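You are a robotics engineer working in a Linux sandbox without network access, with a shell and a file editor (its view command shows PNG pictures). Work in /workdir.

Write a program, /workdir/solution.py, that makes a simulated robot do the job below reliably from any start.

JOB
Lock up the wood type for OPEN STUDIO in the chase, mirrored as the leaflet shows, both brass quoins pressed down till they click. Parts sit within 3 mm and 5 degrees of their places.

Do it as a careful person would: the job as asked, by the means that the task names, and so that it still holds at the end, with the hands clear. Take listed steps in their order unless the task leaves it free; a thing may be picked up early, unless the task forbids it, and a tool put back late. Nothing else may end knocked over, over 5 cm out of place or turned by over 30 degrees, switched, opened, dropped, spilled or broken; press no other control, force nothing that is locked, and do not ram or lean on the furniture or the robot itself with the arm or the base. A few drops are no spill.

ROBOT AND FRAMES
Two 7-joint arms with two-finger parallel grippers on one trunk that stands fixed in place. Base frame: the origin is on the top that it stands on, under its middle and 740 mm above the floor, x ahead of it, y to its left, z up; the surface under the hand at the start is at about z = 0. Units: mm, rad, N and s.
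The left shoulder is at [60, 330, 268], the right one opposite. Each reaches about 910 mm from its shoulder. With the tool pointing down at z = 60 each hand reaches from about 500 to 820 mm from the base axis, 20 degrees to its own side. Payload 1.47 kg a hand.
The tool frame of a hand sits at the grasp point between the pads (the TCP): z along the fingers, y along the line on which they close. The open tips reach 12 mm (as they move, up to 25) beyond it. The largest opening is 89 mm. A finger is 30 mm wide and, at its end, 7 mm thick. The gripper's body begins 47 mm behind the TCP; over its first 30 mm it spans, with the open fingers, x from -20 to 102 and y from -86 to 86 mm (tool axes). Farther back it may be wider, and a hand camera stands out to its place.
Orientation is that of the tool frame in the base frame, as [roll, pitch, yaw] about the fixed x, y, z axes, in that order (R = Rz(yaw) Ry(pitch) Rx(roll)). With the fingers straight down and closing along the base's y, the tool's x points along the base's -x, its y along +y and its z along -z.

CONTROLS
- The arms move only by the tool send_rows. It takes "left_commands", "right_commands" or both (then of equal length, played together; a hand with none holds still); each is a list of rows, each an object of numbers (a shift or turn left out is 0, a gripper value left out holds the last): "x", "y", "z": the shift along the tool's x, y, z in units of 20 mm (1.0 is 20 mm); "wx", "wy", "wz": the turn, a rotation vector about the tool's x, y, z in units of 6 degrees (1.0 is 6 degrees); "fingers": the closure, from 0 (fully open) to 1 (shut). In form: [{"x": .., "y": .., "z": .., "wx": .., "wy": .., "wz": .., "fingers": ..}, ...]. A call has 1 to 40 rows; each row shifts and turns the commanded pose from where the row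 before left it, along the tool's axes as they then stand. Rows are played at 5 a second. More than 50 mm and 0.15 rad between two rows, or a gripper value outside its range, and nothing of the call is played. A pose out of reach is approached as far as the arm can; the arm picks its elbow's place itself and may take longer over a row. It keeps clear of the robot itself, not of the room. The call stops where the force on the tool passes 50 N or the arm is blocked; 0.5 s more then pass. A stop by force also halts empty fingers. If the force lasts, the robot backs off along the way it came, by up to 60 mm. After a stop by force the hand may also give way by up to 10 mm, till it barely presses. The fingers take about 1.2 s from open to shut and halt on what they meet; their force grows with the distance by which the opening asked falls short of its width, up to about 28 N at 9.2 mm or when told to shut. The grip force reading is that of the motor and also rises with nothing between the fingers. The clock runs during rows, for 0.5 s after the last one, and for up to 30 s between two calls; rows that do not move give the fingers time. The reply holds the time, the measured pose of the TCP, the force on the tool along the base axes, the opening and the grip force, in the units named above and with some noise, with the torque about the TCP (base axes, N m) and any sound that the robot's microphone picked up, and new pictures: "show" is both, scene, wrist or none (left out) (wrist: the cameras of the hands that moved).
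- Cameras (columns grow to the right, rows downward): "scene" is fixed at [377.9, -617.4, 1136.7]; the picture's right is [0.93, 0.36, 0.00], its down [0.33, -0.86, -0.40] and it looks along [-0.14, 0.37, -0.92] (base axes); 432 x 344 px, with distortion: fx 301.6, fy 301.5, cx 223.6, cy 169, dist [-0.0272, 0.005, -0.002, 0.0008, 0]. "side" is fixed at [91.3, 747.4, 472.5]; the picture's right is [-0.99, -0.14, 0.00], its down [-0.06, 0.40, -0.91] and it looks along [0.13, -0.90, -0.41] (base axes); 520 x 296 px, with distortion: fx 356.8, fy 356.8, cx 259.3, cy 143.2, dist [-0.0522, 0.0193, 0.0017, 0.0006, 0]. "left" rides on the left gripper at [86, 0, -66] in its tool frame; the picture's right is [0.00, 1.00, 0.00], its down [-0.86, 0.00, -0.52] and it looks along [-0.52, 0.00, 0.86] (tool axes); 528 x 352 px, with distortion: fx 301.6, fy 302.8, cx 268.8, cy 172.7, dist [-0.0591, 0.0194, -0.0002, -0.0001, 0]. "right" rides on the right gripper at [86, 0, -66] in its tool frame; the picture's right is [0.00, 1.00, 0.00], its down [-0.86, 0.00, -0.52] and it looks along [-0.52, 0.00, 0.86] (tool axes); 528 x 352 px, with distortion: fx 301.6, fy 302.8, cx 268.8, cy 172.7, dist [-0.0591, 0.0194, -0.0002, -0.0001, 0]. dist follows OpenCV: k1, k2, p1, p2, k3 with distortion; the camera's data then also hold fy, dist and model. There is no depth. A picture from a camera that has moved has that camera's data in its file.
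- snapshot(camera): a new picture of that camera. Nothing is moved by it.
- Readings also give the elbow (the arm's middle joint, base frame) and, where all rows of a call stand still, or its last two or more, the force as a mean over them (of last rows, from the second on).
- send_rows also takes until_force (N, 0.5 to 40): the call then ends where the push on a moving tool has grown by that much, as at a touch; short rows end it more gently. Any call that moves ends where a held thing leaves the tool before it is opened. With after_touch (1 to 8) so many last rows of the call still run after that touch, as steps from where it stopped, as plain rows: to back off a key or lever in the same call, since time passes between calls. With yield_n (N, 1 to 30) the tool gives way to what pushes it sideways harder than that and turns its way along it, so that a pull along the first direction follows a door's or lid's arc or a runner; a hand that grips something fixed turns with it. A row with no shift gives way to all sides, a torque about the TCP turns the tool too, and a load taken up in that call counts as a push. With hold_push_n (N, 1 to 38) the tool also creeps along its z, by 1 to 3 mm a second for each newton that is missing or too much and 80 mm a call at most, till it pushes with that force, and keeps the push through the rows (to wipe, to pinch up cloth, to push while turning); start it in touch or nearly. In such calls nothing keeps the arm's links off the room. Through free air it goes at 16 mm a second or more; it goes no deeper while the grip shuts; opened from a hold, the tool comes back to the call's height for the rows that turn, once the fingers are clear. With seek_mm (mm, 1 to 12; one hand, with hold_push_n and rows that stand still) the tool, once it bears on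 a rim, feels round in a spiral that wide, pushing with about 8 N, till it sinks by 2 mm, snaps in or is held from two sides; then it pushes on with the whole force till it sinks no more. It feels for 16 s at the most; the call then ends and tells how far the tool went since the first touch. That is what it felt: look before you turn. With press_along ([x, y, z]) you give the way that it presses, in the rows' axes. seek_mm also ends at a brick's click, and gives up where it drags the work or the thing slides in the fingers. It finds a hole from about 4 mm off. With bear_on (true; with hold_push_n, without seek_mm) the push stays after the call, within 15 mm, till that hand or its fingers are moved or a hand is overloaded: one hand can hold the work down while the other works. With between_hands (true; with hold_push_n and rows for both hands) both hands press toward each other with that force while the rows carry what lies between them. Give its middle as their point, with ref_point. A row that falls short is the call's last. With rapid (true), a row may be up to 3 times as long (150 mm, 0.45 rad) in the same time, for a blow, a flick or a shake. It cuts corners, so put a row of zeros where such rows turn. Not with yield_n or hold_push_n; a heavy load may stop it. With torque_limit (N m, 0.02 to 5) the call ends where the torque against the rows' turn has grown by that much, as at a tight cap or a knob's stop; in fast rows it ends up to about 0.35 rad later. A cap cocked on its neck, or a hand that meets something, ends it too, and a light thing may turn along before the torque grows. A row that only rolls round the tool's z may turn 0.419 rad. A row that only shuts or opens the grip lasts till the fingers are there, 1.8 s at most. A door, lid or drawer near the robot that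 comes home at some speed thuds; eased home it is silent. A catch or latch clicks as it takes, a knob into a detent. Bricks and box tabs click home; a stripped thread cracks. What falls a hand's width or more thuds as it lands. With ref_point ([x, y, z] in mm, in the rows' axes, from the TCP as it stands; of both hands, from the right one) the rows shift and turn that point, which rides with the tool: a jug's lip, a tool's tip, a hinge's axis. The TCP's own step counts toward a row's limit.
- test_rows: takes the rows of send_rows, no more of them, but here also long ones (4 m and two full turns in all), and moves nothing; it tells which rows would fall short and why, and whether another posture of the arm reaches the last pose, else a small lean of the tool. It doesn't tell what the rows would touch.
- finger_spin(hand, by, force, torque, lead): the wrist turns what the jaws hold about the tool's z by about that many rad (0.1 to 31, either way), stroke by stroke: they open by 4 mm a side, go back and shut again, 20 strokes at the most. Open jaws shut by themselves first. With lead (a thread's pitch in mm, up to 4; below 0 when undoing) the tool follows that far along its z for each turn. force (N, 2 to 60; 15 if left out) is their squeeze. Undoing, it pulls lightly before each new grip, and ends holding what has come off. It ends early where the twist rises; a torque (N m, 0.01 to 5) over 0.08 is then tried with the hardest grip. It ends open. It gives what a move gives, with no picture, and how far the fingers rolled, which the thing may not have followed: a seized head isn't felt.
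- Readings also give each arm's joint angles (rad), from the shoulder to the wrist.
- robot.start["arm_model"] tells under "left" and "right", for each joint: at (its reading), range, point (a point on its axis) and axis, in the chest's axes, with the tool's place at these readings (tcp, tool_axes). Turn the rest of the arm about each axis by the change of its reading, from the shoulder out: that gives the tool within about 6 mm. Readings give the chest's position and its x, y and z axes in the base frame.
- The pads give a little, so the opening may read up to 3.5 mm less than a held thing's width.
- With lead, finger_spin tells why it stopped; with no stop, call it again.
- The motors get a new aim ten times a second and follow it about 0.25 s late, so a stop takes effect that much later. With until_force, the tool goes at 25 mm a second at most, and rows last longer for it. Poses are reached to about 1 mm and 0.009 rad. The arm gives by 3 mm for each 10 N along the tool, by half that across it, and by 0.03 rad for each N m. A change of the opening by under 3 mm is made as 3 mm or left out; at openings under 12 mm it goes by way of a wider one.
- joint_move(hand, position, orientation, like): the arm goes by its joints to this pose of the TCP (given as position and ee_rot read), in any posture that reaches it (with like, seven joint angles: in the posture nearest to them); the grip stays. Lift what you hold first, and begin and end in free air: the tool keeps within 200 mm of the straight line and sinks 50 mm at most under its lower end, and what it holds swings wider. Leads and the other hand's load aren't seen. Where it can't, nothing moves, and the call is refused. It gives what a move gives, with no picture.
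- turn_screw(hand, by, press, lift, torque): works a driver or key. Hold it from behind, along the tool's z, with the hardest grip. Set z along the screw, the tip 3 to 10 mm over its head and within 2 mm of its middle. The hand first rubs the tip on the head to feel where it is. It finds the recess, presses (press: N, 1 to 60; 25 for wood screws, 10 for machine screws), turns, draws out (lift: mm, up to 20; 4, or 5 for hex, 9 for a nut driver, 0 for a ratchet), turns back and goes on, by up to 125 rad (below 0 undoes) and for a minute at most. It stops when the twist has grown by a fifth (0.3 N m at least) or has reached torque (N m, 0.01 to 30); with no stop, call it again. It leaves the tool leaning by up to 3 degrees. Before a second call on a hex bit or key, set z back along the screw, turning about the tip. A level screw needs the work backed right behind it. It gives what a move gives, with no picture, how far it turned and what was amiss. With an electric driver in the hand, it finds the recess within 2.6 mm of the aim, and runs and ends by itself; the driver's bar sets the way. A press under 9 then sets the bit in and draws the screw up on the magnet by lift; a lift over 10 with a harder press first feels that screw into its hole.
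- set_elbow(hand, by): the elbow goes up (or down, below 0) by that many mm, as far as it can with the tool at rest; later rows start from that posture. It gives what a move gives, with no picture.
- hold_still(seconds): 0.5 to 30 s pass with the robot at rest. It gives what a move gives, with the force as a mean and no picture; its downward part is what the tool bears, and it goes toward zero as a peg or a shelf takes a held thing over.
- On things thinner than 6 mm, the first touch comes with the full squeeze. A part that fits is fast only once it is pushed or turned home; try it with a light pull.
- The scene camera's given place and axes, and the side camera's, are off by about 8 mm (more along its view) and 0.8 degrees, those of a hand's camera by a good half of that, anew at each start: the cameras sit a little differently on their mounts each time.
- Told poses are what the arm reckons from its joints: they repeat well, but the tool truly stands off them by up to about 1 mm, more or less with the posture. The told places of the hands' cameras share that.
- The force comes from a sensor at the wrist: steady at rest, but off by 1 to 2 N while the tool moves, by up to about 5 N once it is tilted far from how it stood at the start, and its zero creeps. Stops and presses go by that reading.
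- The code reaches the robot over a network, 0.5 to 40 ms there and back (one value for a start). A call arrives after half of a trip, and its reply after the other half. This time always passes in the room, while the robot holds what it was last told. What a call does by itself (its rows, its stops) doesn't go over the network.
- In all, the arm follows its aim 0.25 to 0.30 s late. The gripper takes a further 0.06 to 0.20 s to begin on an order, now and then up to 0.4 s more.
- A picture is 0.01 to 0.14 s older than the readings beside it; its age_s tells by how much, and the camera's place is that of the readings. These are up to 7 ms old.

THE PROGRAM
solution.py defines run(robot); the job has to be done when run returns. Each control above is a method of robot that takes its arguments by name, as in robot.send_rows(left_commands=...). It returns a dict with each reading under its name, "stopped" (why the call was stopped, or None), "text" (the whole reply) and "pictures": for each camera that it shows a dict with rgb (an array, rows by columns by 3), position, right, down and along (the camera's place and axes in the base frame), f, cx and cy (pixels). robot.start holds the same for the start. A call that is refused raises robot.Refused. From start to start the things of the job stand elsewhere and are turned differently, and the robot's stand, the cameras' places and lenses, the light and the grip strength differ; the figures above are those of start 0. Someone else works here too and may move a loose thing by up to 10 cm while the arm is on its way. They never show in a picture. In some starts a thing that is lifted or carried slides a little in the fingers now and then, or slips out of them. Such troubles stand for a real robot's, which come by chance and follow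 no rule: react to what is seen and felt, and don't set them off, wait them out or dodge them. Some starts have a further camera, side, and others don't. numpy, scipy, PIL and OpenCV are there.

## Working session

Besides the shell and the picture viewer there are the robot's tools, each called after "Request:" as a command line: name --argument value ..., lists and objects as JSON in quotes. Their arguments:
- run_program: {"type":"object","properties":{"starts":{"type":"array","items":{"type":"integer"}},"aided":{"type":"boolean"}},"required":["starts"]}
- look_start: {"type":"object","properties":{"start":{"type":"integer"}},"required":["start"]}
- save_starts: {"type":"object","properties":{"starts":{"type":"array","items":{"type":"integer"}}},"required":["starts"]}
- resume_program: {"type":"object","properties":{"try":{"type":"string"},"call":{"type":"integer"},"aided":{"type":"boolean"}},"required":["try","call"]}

Start 0 reads:
clock: 0.0
left_position: [387.7, -52.1, 313.8]
left_ee_rot: [-3.14, 0.0, -3.141]
left_contact_force: [0.0, 0.0, 0.0]
left_moment: [0.0, 0.0, 0.0]
left_width: 88.8
left_grasp_force: 0.0
left_joint angles: [0.77, 0.08, 0.096, 1.7, -0.007, 1.36, -2.274]
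left_elbow: [111.1, 274.0, 555.9]
right_position: [67.4, -730.3, 291.2]
right_ee_rot: [-3.141, -0.002, 3.14]
right_contact_force: [0.0, 0.0, 0.0]
right_moment: [0.0, 0.0, 0.0]
right_width: 88.8
right_grasp_force: 0.1
right_joint angles: [-1.536, -0.265, -0.014, 2.133, -0.005, 1.272, 1.595]
right_elbow: [57.9, -303.9, 564.9]
chest position: [-0.1, -0.2, 268.0]
chest axes: [[1.0, 0.0, 0.0], [0.0, 1.0, 0.0], [0.0, 0.0, 1.0]]
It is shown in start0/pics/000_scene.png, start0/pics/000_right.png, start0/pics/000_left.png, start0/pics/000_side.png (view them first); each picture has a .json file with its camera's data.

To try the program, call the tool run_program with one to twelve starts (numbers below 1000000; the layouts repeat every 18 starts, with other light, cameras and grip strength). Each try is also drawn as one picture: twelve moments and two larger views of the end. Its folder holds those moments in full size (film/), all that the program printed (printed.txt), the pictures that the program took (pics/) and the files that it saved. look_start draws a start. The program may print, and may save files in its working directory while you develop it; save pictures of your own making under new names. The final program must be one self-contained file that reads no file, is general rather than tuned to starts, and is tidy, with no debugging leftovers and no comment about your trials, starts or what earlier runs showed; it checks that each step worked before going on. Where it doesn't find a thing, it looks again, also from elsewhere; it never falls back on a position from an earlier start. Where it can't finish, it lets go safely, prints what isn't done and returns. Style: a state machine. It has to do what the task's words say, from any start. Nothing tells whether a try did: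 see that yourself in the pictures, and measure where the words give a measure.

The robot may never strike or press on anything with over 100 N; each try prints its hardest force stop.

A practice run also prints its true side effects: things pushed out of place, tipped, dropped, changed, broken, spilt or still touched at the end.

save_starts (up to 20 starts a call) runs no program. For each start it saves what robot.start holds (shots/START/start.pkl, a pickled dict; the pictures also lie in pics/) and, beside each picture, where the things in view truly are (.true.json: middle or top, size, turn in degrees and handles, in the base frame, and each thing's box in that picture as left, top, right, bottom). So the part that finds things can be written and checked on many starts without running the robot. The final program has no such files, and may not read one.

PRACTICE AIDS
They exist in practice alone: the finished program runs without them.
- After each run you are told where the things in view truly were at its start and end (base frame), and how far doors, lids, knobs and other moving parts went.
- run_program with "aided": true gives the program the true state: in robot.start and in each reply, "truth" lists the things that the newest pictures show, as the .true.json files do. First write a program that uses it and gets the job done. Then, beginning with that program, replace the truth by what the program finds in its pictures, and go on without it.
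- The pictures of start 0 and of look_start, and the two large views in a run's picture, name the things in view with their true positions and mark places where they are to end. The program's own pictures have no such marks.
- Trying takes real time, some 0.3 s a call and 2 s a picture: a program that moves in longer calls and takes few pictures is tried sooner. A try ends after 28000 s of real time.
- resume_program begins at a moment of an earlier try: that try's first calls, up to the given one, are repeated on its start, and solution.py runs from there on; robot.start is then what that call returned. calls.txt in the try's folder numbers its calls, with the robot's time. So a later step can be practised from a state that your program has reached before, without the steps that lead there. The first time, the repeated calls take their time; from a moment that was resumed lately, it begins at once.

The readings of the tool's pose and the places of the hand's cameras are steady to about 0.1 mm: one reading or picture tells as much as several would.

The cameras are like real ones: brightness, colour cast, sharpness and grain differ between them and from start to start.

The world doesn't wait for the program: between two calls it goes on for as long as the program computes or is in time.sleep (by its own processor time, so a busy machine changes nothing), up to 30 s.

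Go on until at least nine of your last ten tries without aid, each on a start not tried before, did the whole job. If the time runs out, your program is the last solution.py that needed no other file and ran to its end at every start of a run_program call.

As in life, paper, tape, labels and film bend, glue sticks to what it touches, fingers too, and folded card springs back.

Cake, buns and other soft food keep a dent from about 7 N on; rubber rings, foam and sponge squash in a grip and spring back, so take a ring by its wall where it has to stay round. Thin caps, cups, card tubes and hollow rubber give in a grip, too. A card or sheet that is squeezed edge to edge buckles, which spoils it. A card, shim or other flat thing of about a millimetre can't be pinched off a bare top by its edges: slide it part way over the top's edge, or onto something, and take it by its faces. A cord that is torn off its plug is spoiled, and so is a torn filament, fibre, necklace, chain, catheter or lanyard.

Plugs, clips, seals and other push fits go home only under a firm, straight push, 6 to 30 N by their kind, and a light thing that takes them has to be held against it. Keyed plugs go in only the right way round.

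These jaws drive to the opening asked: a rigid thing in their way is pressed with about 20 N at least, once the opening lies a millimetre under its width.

```bash
cd /workdir; ls -laR . | head -60; for f in start0/pics/*.json; do echo $f; cat $f; echo; done; nproc; free -g; python3 -V; pip list 2>/dev/null | head -50
```

```text
.:
total 16
drwxr-xr-x  4 agent agent 4096 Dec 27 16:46 .
drwxr-xr-x 22 root  root  4096 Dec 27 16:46 ..
drwxr-xr-x  2 agent agent 4096 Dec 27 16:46 pics
drwxr-xr-x  3 agent agent 4096 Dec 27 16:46 start0

./pics:
total 8
drwxr-xr-x 2 agent agent 4096 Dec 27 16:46 .
drwxr-xr-x 4 agent agent 4096 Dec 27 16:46 ..

./start0:
total 12
drwxr-xr-x 3 agent agent 4096 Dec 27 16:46 .
drwxr-xr-x 4 agent agent 4096 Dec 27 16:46 ..
drwxr-xr-x 2 agent agent 4096 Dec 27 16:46 pics

./start0/pics:
total 948
drwxr-xr-x 2 agent agent   4096 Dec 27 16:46 .
drwxr-xr-x 3 agent agent   4096 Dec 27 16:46 ..
-rw-r--r-- 1 agent agent    273 Jan  1  1970 000_left.json
-rw-r--r-- 1 agent agent 253732 Jan  1  1970 000_left.png
-rw-r--r-- 1 agent agent    275 Jan  1  1970 000_right.json
-rw-r--r-- 1 agent agent 218442 Jan  1  1970 000_right.png
-rw-r--r-- 1 agent agent    273 Jan  1  1970 000_scene.json
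-rw-r--r-- 1 agent agent 230918 Jan  1  1970 000_scene.png
-rw-r--r-- 1 agent agent    271 Jan  1  1970 000_side.json
-rw-r--r-- 1 agent agent 235849 Jan  1  1970 000_side.png
start0/pics/000_left.json
{"position": [300.9, -51.8, 380.2], "right": [0.0002, 1.0, -0.0019], "down": [0.8561, 0.0008, 0.5168], "along": [0.5168, -0.0018, -0.8561], "f": 301.6, "cx": 268.8, "cy": 172.7, "fy": 302.8, "dist": [-0.0591, 0.0194, -0.0002, -0.0001, 0], "model": "radial", "age_s": 0.064}
start0/pics/000_right.json
{"position": [-19.3, -731.5, 357.9], "right": [0.0022, 1.0, -0.0014], "down": [0.8567, -0.0011, 0.5158], "along": [0.5158, -0.0024, -0.8567], "f": 301.6, "cx": 268.8, "cy": 172.7, "fy": 302.8, "dist": [-0.0591, 0.0194, -0.0002, -0.0001, 0], "model": "radial", "age_s": 0.086}
start0/pics/000_scene.json
{"position": [377.9, -617.4, 1136.7], "right": [0.9331, 0.3597, 0.0], "down": [0.3297, -0.8552, -0.3999], "along": [-0.1439, 0.3732, -0.9165], "f": 301.6, "cx": 223.6, "cy": 169.0, "fy": 301.5, "dist": [-0.0272, 0.005, -0.002, 0.0008, 0], "model": "radial", "age_s": 0.075}
start0/pics/000_side.json
{"position": [91.3, 747.4, 472.5], "right": [-0.99, -0.1408, 0.0], "down": [-0.0575, 0.4044, -0.9128], "along": [0.1285, -0.9037, -0.4085], "f": 356.8, "cx": 259.3, "cy": 143.2, "fy": 356.8, "dist": [-0.0522, 0.0193, 0.0017, 0.0006, 0], "model": "radial", "age_s": 0.072}
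2
               total        used        free      shared  buff/cache   available
Mem:               3           0           3           0           0           3
Swap:              0           0           0
Python 3.13.15
```

View /workdir/start0/pics/000_scene.png

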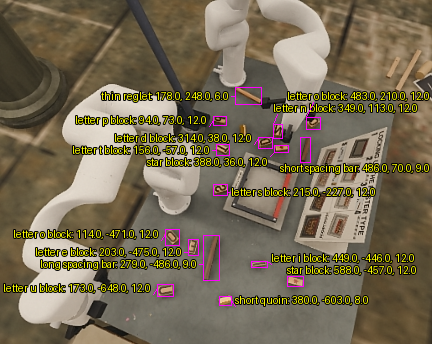

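View /workdir/start0/pics/000_left.png

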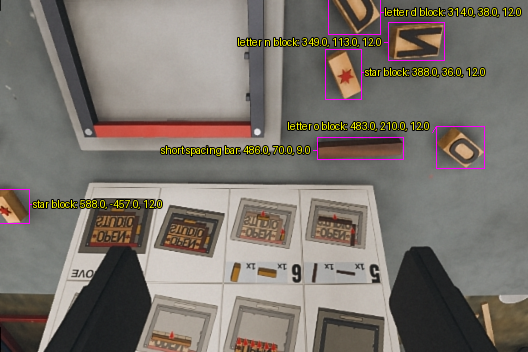

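View /workdir/start0/pics/000_right.png

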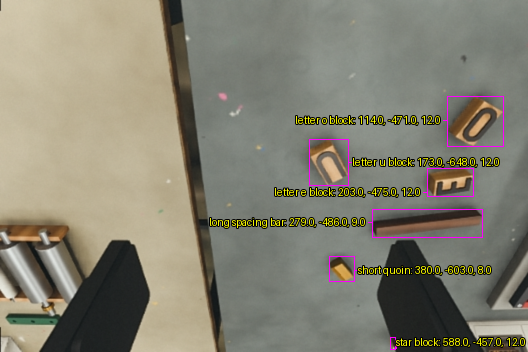

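View /workdir/start0/pics/000_side.png

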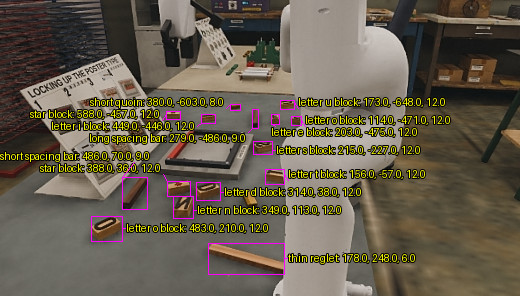

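Request:
save_starts --starts '[0,1,2,3,4,5,6,7,8,9,10,11,12,13,14,15,16,17]'

```text
shots/0: start.pkl, pics/000_scene.true.json, pics/000_right.true.json, pics/000_left.true.json, pics/000_side.true.json
shots/1: start.pkl, pics/000_scene.true.json, pics/000_right.true.json, pics/000_left.true.json, pics/000_side.true.json
shots/2: start.pkl, pics/000_scene.true.json, pics/000_right.true.json, pics/000_left.true.json, pics/000_side.true.json
shots/3: start.pkl, pics/000_scene.true.json, pics/000_right.true.json, pics/000_left.true.json, pics/000_side.true.json
shots/4: start.pkl, pics/000_scene.true.json, pics/000_right.true.json, pics/000_left.true.json, pics/000_side.true.json
shots/5: start.pkl, pics/000_scene.true.json, pics/000_right.true.json, pics/000_left.true.json, pics/000_side.true.json
shots/6: start.pkl, pics/000_scene.true.json, pics/000_right.true.json, pics/000_left.true.json, pics/000_side.true.json
shots/7: start.pkl, pics/000_scene.true.json, pics/000_right.true.json, pics/000_left.true.json, pics/000_side.true.json
shots/8: start.pkl, pics/000_scene.true.json, pics/000_right.true.json, pics/000_left.true.json, pics/000_side.true.json
shots/9: start.pkl, pics/000_scene.true.json, pics/000_right.true.json, pics/000_left.true.json, pics/000_side.true.json
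shots/10: start.pkl, pics/000_scene.true.json, pics/000_right.true.json, pics/000_left.true.json, pics/000_side.true.json
shots/11: start.pkl, pics/000_scene.true.json, pics/000_right.true.json, pics/000_left.true.json, pics/000_side.true.json
shots/12: start.pkl, pics/000_scene.true.json, pics/000_right.true.json, pics/000_left.true.json, pics/000_side.true.json
shots/13: start.pkl, pics/000_scene.true.json, pics/000_right.true.json, pics/000_left.true.json, pics/000_side.true.json
shots/14: start.pkl, pics/000_scene.true.json, pics/000_right.true.json, pics/000_left.true.json, pics/000_side.true.json
shots/15: start.pkl, pics/000_scene.true.json, pics/000_right.true.json, pics/000_left.true.json, pics/000_side.true.json
shots/16: start.pkl, pics/000_scene.true.json, pics/000_right.true.json, pics/000_left.true.json, pics/000_side.true.json
shots/17: start.pkl, pics/000_scene.true.json, pics/000_right.true.json, pics/000_left.true.json, pics/000_side.true.json
```

```bash
cd /workdir; ls -R shots/0; for f in shots/0/pics/*.true.json; do echo $f; cat $f; echo; done; python3 -c "
import pickle
d=pickle.load(open('shots/0/start.pkl','rb'))
for k,v in d.items():
    if k=='pictures':
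        for c,p in v.items(): print(c,{a:(b if a!='rgb' else b.shape) for a,b in p.items()})
    else: print(k,repr(v))
"; python3 -c "import cv2,scipy,numpy,PIL;print(cv2.__version__,scipy.__version__,numpy.__version__,PIL.__version__)"; python3 -c "import matplotlib"; python3 -c "import torch"; python3 -c "import sklearn"; which gcc g++ cc; ls /usr/share/fonts -R | head
```

```text
shots/0:
pics
start.pkl

shots/0/pics:
000_left.json
000_left.png
000_left.true.json
000_right.json
000_right.png
000_right.true.json
000_scene.json
000_scene.png
000_scene.true.json
000_side.json
000_side.png
000_side.true.json
shots/0/pics/000_left.true.json
{"time_s": 0.0, "things": [{"name": "star block", "centre": [388.0, 36.0, 12.0], "size": [22.0, 50.0, 23.0], "yaw": -61.0, "tilt": 0, "foot_top_z": [0.0, 23.0], "box": [325, 49, 361, 99]}, {"name": "letter o block", "centre": [114.0, -471.0, 12.0], "size": [30.0, 50.0, 23.0], "yaw": -114.0, "tilt": 0, "foot_top_z": [0.0, 23.0]}, {"name": "letter p block", "centre": [94.0, 73.0, 12.0], "size": [27.0, 50.0, 23.0], "yaw": 96.0, "tilt": 0, "foot_top_z": [0.0, 23.0]}, {"name": "letter e block", "centre": [203.0, -475.0, 12.0], "size": [25.0, 50.0, 23.0], "yaw": 10.0, "tilt": 0, "foot_top_z": [0.0, 23.0]}, {"name": "letter n block", "centre": [349.0, 113.0, 12.0], "size": [32.0, 50.0, 23.0], "yaw": 5.0, "tilt": 0, "foot_top_z": [0.0, 23.0], "box": [388, 22, 444, 60]}, {"name": "star block", "centre": [588.0, -457.0, 12.0], "size": [22.0, 50.0, 23.0], "yaw": -83.0, "tilt": 0, "foot_top_z": [0.0, 23.0], "box": [-2, 189, 29, 223]}, {"name": "letter s block", "centre": [215.0, -227.0, 12.0], "size": [28.0, 50.0, 23.0], "yaw": 127.0, "tilt": 0, "foot_top_z": [0.0, 23.0]}, {"name": "letter t block", "centre": [156.0, -57.0, 12.0], "size": [26.0,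 50.0, 23.0], "yaw": -99.0, "tilt": 0, "foot_top_z": [0.0, 23.0]}, {"name": "letter u block", "centre": [173.0, -648.0, 12.0], "size": [31.0, 50.0, 23.0], "yaw": -59.0, "tilt": 0, "foot_top_z": [0.0, 23.0]}, {"name": "letter d block", "centre": [314.0, 38.0, 12.0], "size": [29.0, 50.0, 23.0], "yaw": -50.0, "tilt": 0, "foot_top_z": [0.0, 23.0], "box": [328, -12, 380, 34]}, {"name": "letter i block", "centre": [449.0, -446.0, 12.0], "size": [13.0, 50.0, 23.0], "yaw": -60.0, "tilt": 0, "foot_top_z": [0.0, 23.0]}, {"name": "letter o block", "centre": [483.0, 210.0, 12.0], "size": [30.0, 50.0, 23.0], "yaw": 146.0, "tilt": 0, "foot_top_z": [0.0, 23.0], "box": [436, 126, 484, 168]}, {"name": "thin reglet", "centre": [178.0, 248.0, 6.0], "size": [158.0, 12.0, 18.0], "yaw": -13.0, "tilt": 90, "foot_top_z": [0.0, 12.0]}, {"name": "long spacing bar", "centre": [279.0, -486.0, 9.0], "size": [158.0, 18.0, 18.0], "yaw": -82.0, "tilt": 0, "foot_top_z": [0.0, 18.0]}, {"name": "short spacing bar", "centre": [486.0, 70.0, 9.0], "size": [112.0, 18.0, 18.0], "yaw": 94.0, "tilt": 0, "foot_top_z": [0.0, 18.0], "box": [317, 137, 403, 159]}, {"name": "short quoin", "centre": [380.0, -603.0, 8.0], "size": [16.0, 40.0, 22.0], "yaw": -53.0, "tilt": 90, "foot_top_z": [0.0, 16.0]}]}
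shots/0/pics/000_right.true.json
{"time_s": 0.0, "things": [{"name": "star block", "centre": [388.0, 36.0, 12.0], "size": [22.0, 50.0, 23.0], "yaw": -61.0, "tilt": 0, "foot_top_z": [0.0, 23.0]}, {"name": "letter o block", "centre": [114.0, -471.0, 12.0], "size": [30.0, 50.0, 23.0], "yaw": -114.0, "tilt": 0, "foot_top_z": [0.0, 23.0], "box": [447, 96, 503, 146]}, {"name": "letter p block", "centre": [94.0, 73.0, 12.0], "size": [27.0, 50.0, 23.0], "yaw": 96.0, "tilt": 0, "foot_top_z": [0.0, 23.0]}, {"name": "letter e block", "centre": [203.0, -475.0, 12.0], "size": [25.0, 50.0, 23.0], "yaw": 10.0, "tilt": 0, "foot_top_z": [0.0, 23.0], "box": [427, 168, 473, 196]}, {"name": "letter n block", "centre": [349.0, 113.0, 12.0], "size": [32.0, 50.0, 23.0], "yaw": 5.0, "tilt": 0, "foot_top_z": [0.0, 23.0]}, {"name": "star block", "centre": [588.0, -457.0, 12.0], "size": [22.0, 50.0, 23.0], "yaw": -83.0, "tilt": 0, "foot_top_z": [0.0, 23.0], "box": [390, 337, 395, 349]}, {"name": "letter s block", "centre": [215.0, -227.0, 12.0], "size": [28.0, 50.0, 23.0], "yaw": 127.0, "tilt": 0, "foot_top_z": [0.0, 23.0]}, {"name": "letter t block", "centre": [156.0, -57.0, 12.0], "size": [26.0, 50.0, 23.0], "yaw": -99.0, "tilt": 0, "foot_top_z": [0.0, 23.0]}, {"name": "letter u block", "centre": [173.0, -648.0, 12.0], "size": [31.0, 50.0, 23.0], "yaw": -59.0, "tilt": 0, "foot_top_z": [0.0, 23.0], "box": [309, 139, 348, 185]}, {"name": "letter d block", "centre": [314.0, 38.0, 12.0], "size": [29.0, 50.0, 23.0], "yaw": -50.0, "tilt": 0, "foot_top_z": [0.0, 23.0]}, {"name": "letter i block", "centre": [449.0, -446.0, 12.0], "size": [13.0, 50.0, 23.0], "yaw": -60.0, "tilt": 0, "foot_top_z": [0.0, 23.0]}, {"name": "letter o block", "centre": [483.0, 210.0, 12.0], "size": [30.0, 50.0, 23.0], "yaw": 146.0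, "tilt": 0, "foot_top_z": [0.0, 23.0]}, {"name": "thin reglet", "centre": [178.0, 248.0, 6.0], "size": [158.0, 12.0, 18.0], "yaw": -13.0, "tilt": 90, "foot_top_z": [0.0, 12.0]}, {"name": "long spacing bar", "centre": [279.0, -486.0, 9.0], "size": [158.0, 18.0, 18.0], "yaw": -82.0, "tilt": 0, "foot_top_z": [0.0, 18.0], "box": [372, 209, 482, 237]}, {"name": "short spacing bar", "centre": [486.0, 70.0, 9.0], "size": [112.0, 18.0, 18.0], "yaw": 94.0, "tilt": 0, "foot_top_z": [0.0, 18.0]}, {"name": "short quoin", "centre": [380.0, -603.0, 8.0], "size": [16.0, 40.0, 22.0], "yaw": -53.0, "tilt": 90, "foot_top_z": [0.0, 16.0], "box": [329, 256, 354, 281]}]}
shots/0/pics/000_scene.true.json
{"time_s": 0.0, "things": [{"name": "star block", "centre": [388.0, 36.0, 12.0], "size": [22.0, 50.0, 23.0], "yaw": -61.0, "tilt": 0, "foot_top_z": [0.0, 23.0], "box": [274, 145, 288, 152]}, {"name": "letter o block", "centre": [114.0, -471.0, 12.0], "size": [30.0, 50.0, 23.0], "yaw": -114.0, "tilt": 0, "foot_top_z": [0.0, 23.0], "box": [165, 229, 179, 245]}, {"name": "letter p block", "centre": [94.0, 73.0, 12.0], "size": [27.0, 50.0, 23.0], "yaw": 96.0, "tilt": 0, "foot_top_z": [0.0, 23.0], "box": [213, 116, 226, 125]}, {"name": "letter e block", "centre": [203.0, -475.0, 12.0], "size": [25.0, 50.0, 23.0], "yaw": 10.0, "tilt": 0, "foot_top_z": [0.0, 23.0], "box": [188, 239, 198, 255]}, {"name": "letter n block", "centre": [349.0, 113.0, 12.0], "size": [32.0, 50.0, 23.0], "yaw": 5.0, "tilt": 0, "foot_top_z": [0.0, 23.0], "box": [273, 124, 282, 138]}, {"name": "star block", "centre": [588.0, -457.0, 12.0], "size": [22.0, 50.0, 23.0], "yaw": -83.0, "tilt": 0, "foot_top_z": [0.0, 23.0], "box": [287, 276, 303, 286]}, {"name": "letter s block", "centre": [215.0, -227.0, 12.0], "size": [28.0, 50.0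, 23.0], "yaw": 127.0, "tilt": 0, "foot_top_z": [0.0, 23.0], "box": [213, 184, 227, 195]}, {"name": "letter t block", "centre": [156.0, -57.0, 12.0], "size": [26.0, 50.0, 23.0], "yaw": -99.0, "tilt": 0, "foot_top_z": [0.0, 23.0], "box": [216, 144, 229, 155]}, {"name": "letter u block", "centre": [173.0, -648.0, 12.0], "size": [31.0, 50.0, 23.0], "yaw": -59.0, "tilt": 0, "foot_top_z": [0.0, 23.0], "box": [157, 284, 173, 296]}, {"name": "letter d block", "centre": [314.0, 38.0, 12.0], "size": [29.0, 50.0, 23.0], "yaw": -50.0, "tilt": 0, "foot_top_z": [0.0, 23.0], "box": [258, 137, 272, 148]}, {"name": "letter i block", "centre": [449.0, -446.0, 12.0], "size": [13.0, 50.0, 23.0], "yaw": -60.0, "tilt": 0, "foot_top_z": [0.0, 23.0], "box": [251, 261, 267, 267]}, {"name": "letter o block", "centre": [483.0, 210.0, 12.0], "size": [30.0, 50.0, 23.0], "yaw": 146.0, "tilt": 0, "foot_top_z": [0.0, 23.0], "box": [306, 117, 320, 129]}, {"name": "thin reglet", "centre": [178.0, 248.0, 6.0], "size": [158.0, 12.0, 18.0], "yaw": -13.0, "tilt": 90, "foot_top_z": [0.0, 12.0], "box": [235, 87, 261, 104]}, {"name": "long spacing bar", "centre": [279.0, -486.0, 9.0], "size": [158.0, 18.0, 18.0], "yaw": -82.0, "tilt": 0, "foot_top_z": [0.0, 18.0], "box": [203, 235, 219, 280]}, {"name": "short spacing bar", "centre": [486.0, 70.0, 9.0], "size": [112.0, 18.0, 18.0], "yaw": 94.0, "tilt": 0, "foot_top_z": [0.0, 18.0], "box": [300, 137, 310, 162]}, {"name": "short quoin", "centre": [380.0, -603.0, 8.0], "size": [16.0, 40.0, 22.0], "yaw": -53.0, "tilt": 90, "foot_top_z": [0.0, 16.0], "box": [219, 296, 231, 305]}]}
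shots/0/pics/000_side.true.json
{"time_s": 0.0, "things": [{"name": "star block", "centre": [388.0, 36.0, 12.0], "size": [22.0, 50.0, 23.0], "yaw": -61.0, "tilt": 0, "foot_top_z": [0.0, 23.0], "box": [167, 181, 190, 196]}, {"name": "letter o block", "centre": [114.0, -471.0, 12.0], "size": [30.0, 50.0, 23.0], "yaw": -114.0, "tilt": 0, "foot_top_z": [0.0, 23.0], "box": [291, 116, 301, 125]}, {"name": "letter p block", "centre": [94.0, 73.0, 12.0], "size": [27.0, 50.0, 23.0], "yaw": 96.0, "tilt": 0, "foot_top_z": [0.0, 23.0]}, {"name": "letter e block", "centre": [203.0, -475.0, 12.0], "size": [25.0, 50.0, 23.0], "yaw": 10.0, "tilt": 0, "foot_top_z": [0.0, 23.0], "box": [271, 114, 279, 124]}, {"name": "letter n block", "centre": [349.0, 113.0, 12.0], "size": [32.0, 50.0, 23.0], "yaw": 5.0, "tilt": 0, "foot_top_z": [0.0, 23.0], "box": [173, 196, 193, 218]}, {"name": "star block", "centre": [588.0, -457.0, 12.0], "size": [22.0, 50.0, 23.0], "yaw": -83.0, "tilt": 0, "foot_top_z": [0.0, 23.0], "box": [166, 111, 180, 119]}, {"name": "letter s block", "centre": [215.0, -227.0, 12.0], "size": [28.0, 50.0, 23.0], "yaw": 127.0, "tilt": 0, "foot_top_z": [0.0, 23.0], "box": [253, 141, 272, 154]}, {"name": "letter t block", "centre": [156.0, -57.0, 12.0], "size": [26.0, 50.0, 23.0], "yaw": -99.0, "tilt": 0, "foot_top_z": [0.0, 23.0], "box": [265, 169, 284, 184]}, {"name": "letter u block", "centre": [173.0, -648.0, 12.0], "size": [31.0, 50.0, 23.0], "yaw": -59.0, "tilt": 0, "foot_top_z": [0.0, 23.0], "box": [280, 100, 294, 109]}, {"name": "letter d block", "centre": [314.0, 38.0, 12.0], "size": [29.0, 50.0, 23.0], "yaw": -50.0, "tilt": 0, "foot_top_z": [0.0, 23.0], "box": [196, 182, 220, 200]}, {"name": "letter i block", "centre": [449.0, -446.0, 12.0], "size": [13.0, 50.0, 23.0], "yaw":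 -60.0, "tilt": 0, "foot_top_z": [0.0, 23.0], "box": [201, 114, 215, 123]}, {"name": "letter o block", "centre": [483.0, 210.0, 12.0], "size": [30.0, 50.0, 23.0], "yaw": 146.0, "tilt": 0, "foot_top_z": [0.0, 23.0], "box": [91, 216, 122, 241]}, {"name": "thin reglet", "centre": [178.0, 248.0, 6.0], "size": [158.0, 12.0, 18.0], "yaw": -13.0, "tilt": 90, "foot_top_z": [0.0, 12.0], "box": [208, 243, 284, 274]}, {"name": "long spacing bar", "centre": [279.0, -486.0, 9.0], "size": [158.0, 18.0, 18.0], "yaw": -82.0, "tilt": 0, "foot_top_z": [0.0, 18.0], "box": [252, 109, 258, 128]}, {"name": "short spacing bar", "centre": [486.0, 70.0, 9.0], "size": [112.0, 18.0, 18.0], "yaw": 94.0, "tilt": 0, "foot_top_z": [0.0, 18.0], "box": [122, 177, 147, 209]}, {"name": "short quoin", "centre": [380.0, -603.0, 8.0], "size": [16.0, 40.0, 22.0], "yaw": -53.0, "tilt": 90, "foot_top_z": [0.0, 16.0], "box": [230, 104, 240, 110]}]}
stopped None
text 'clock: 0.0\nleft_position: [387.7, -52.1, 313.8]\nleft_ee_rot: [-3.14, 0.0, -3.141]\nleft_contact_force: [0.0, 0.0, 0.0]\nleft_moment: [0.0, 0.0, 0.0]\nleft_width: 88.8\nleft_grasp_force: 0.0\nleft_joint angles: [0.77, 0.08, 0.096, 1.7, -0.007, 1.36, -2.274]\nleft_elbow: [111.1, 274.0, 555.9]\nright_position: [67.4, -730.3, 291.2]\nright_ee_rot: [-3.141, -0.002, 3.14]\nright_contact_force: [0.0, 0.0, 0.0]\nright_moment: [0.0, 0.0, 0.0]\nright_width: 88.8\nright_grasp_force: 0.1\nright_joint angles: [-1.536, -0.265, -0.014, 2.133, -0.005, 1.272, 1.595]\nright_elbow: [57.9, -303.9, 564.9]\nchest position: [-0.1, -0.2, 268.0]\nchest axes: [[1.0, 0.0, 0.0], [0.0, 1.0, 0.0], [0.0, 0.0, 1.0]]'
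clock 0.0
left_position [387.7, -52.1, 313.8]
left_ee_rot [-3.14, 0.0, -3.141]
left_contact_force [0.0, 0.0, 0.0]
left_moment [0.0, 0.0, 0.0]
left_width 88.8
left_grasp_force 0.0
left_joint angles [0.77, 0.08, 0.096, 1.7, -0.007, 1.36, -2.274]
left_elbow [111.1, 274.0, 555.9]
right_position [67.4, -730.3, 291.2]
right_ee_rot [-3.141, -0.002, 3.14]
right_contact_force [0.0, 0.0, 0.0]
right_moment [0.0, 0.0, 0.0]
right_width 88.8
right_grasp_force 0.1
right_joint angles [-1.536, -0.265, -0.014, 2.133, -0.005, 1.272, 1.595]
right_elbow [57.9, -303.9, 564.9]
chest position [-0.1, -0.2, 268.0]
chest axes [[1.0, 0.0, 0.0], [0.0, 1.0, 0.0], [0.0, 0.0, 1.0]]
scene {'position': array([ 377.9, -617.4, 1136.7]), 'right': array([0.9331, 0.3597, 0.    ]), 'down': array([ 0.3297, -0.8552, -0.3999]), 'along': array([-0.1439,  0.3732, -0.9165]), 'f': 301.6, 'cx': 223.6, 'cy': 169.0, 'fy': 301.5, 'dist': array([-0.0272,  0.005 , -0.002 ,  0.0008,  0.    ]), 'model': 'radial', 'age_s': 0.075, 'rgb': (344, 432, 3)}
right {'position': array([ -19.3, -731.5,  357.9]), 'right': array([ 0.0022,  1.    , -0.0014]), 'down': array([ 0.8567, -0.0011,  0.5158]), 'along': array([ 0.5158, -0.0024, -0.8567]), 'f': 301.6, 'cx': 268.8, 'cy': 172.7, 'fy': 302.8, 'dist': array([-0.0591,  0.0194, -0.0002, -0.0001,  0.    ]), 'model': 'radial', 'age_s': 0.086, 'rgb': (352, 528, 3)}
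left {'position': array([300.9, -51.8, 380.2]), 'right': array([ 2.0e-04,  1.0e+00, -1.9e-03]), 'down': array([8.561e-01, 8.000e-04, 5.168e-01]), 'along': array([ 0.5168, -0.0018, -0.8561]), 'f': 301.6, 'cx': 268.8, 'cy': 172.7, 'fy': 302.8, 'dist': array([-0.0591,  0.0194, -0.0002, -0.0001,  0.    ]), 'model': 'radial', 'age_s': 0.064, 'rgb': (352, 528, 3)}
side {'position': array([ 91.3, 747.4, 472.5]), 'right': array([-0.99  , -0.1408,  0.    ]), 'down': array([-0.0575,  0.4044, -0.9128]), 'along': array([ 0.1285, -0.9037, -0.4085]), 'f': 356.8, 'cx': 259.3, 'cy': 143.2, 'fy': 356.8, 'dist': array([-0.0522,  0.0193,  0.0017,  0.0006,  0.    ]), 'model': 'radial', 'age_s': 0.072, 'rgb': (296, 520, 3)}
arm_model {'left': {'at': [0.76952, 0.08081, 0.09652, 1.69995, -0.00733, 1.36014, -2.27399], 'range': [[-3.05433, 3.05433], [-2.02458, 2.05949], [-3.05433, 3.05433], [-0.05236, 3.15905], [-3.05433, 3.05433], [-1.65806, 3.10669], [-3.05433, 3.05433]], 'point': [[60.0, 330.0, 0.0], [60.0, 330.0, 0.0], [77.0, 313.5, 292.1], [110.9, 273.7, 287.9], [338.5, 6.3, 292.4], [338.5, 6.3, 292.4], [387.7, -51.8, 195.5]], 'axis': [[0.0, 0.0, -1.0], [0.6958, 0.7183, 0.0], [-0.058, 0.0562, -0.9967], [0.7615, 0.6481, -0.0078], [-0.6327, 0.746, 0.208], [0.7626, 0.6469, -0.0006], [-0.0003, 0.0013, 1.0]], 'slides': [False, False, False, False, False, False, False], 'tcp': [387.7, -52.0, 45.7], 'tool_axes': [[-1.0, -0.0003, -0.0003], [-0.0003, 1.0, -0.0013], [0.0003, -0.0013, -1.0]]}, 'right': {'at': [-1.53519, -0.26442, -0.01466, 2.13332, -0.00506, 1.272, 1.59541], 'range': [[-3.05433, 3.05433], [-2.02458, 2.05949], [-3.05433, 3.05433], [-0.05236, 3.15905], [-3.05433, 3.05433], [-1.65806, 3.10669], [-3.05433, 3.05433]], 'point': [[60.0, -330.0, 0.0], [60.0, -330.0, 0.0], [57.3, -253.5, 282.8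], [58.3, -304.1, 296.6], [65.9, -654.2, 270.0], [65.9, -654.2, 270.0], [67.6, -730.2, 173.1]], 'axis': [[0.0, 0.0, 1.0], [0.9994, 0.0357, 0.0], [-0.0093, 0.2612, 0.9652], [0.9998, 0.0215, 0.0038], [0.0217, -0.9556, -0.2938], [0.9997, 0.0229, -0.0009], [-0.0009, -0.0007, -1.0]], 'slides': [False, False, False, False, False, False, False], 'tcp': [67.4, -730.3, 23.3], 'tool_axes': [[-1.0, 0.0017, 0.0009], [0.0017, 1.0, -0.0007], [-0.0009, -0.0007, -1.0]]}}
4.12.0 1.16.1 2.3.5 12.3.0Traceback (most recent call last):
  File "<string>", line 1, in <module>
    import matplotlib
ModuleNotFoundError: No module named 'matplotlib'
Traceback (most recent call last):
  File "<string>", line 1, in <module>
    import torch
ModuleNotFoundError: No module named 'torch'
Traceback (most recent call last):
  File "<string>", line 1, in <module>
    import sklearn
ModuleNotFoundError: No module named 'sklearn'
which: no gcc in (/usr/local/sbin:/usr/local/bin:/usr/sbin:/usr/bin:/sbin:/bin)
which: no g++ in (/usr/local/sbin:/usr/local/bin:/usr/sbin:/usr/bin:/sbin:/bin)
which: no cc in (/usr/local/sbin:/usr/local/bin:/usr/sbin:/usr/bin:/sbin:/bin)
ls: cannot access '/usr/share/fonts': No such file or directory
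```

```bash
cd /workdir; mkdir -p v; cat > mont.py <<'E'
import sys, cv2, numpy as np
def mont(files, out, cols=3, scale=1.0, labels=None):
    ims=[cv2.imread(f) if isinstance(f,str) else f for f in files]
    ims=[cv2.resize(i,None,fx=scale,fy=scale,interpolation=cv2.INTER_CUBIC) for i in ims]
    h=max(i.shape[0] for i in ims); w=max(i.shape[1] for i in ims)
    rows=(len(ims)+cols-1)//cols
    M=np.zeros((rows*h,cols*w,3),np.uint8)
    for k,i in enumerate(ims):
        M[k//cols*h:k//cols*h+i.shape[0],k%cols*w:k%cols*w+i.shape[1]]=i
        t=labels[k] if labels else (files[k][-28:] if isinstance(files[k],str) else str(k))
        cv2.putText(M,t,(k%cols*w+3,k//cols*h+12),cv2.FONT_HERSHEY_SIMPLEX,0.4,(0,255,255),1)
    cv2.imwrite(out,M)
if __name__=='__main__':
    mont(sys.argv[4:],sys.argv[1],int(sys.argv[2]),float(sys.argv[3]))
E
python3 mont.py v/a.png 3 1.2 shots/{0,1,2,3,4,5,6,7,8}/pics/000_scene.png
python3 mont.py v/b.png 3 1.0 shots/{0,1,2,3,4,5,6,7,8}/pics/000_left.png
python3 mont.py v/c.png 1 3.0 shots/0/pics/000_left.png
```

```text
(no output)
```

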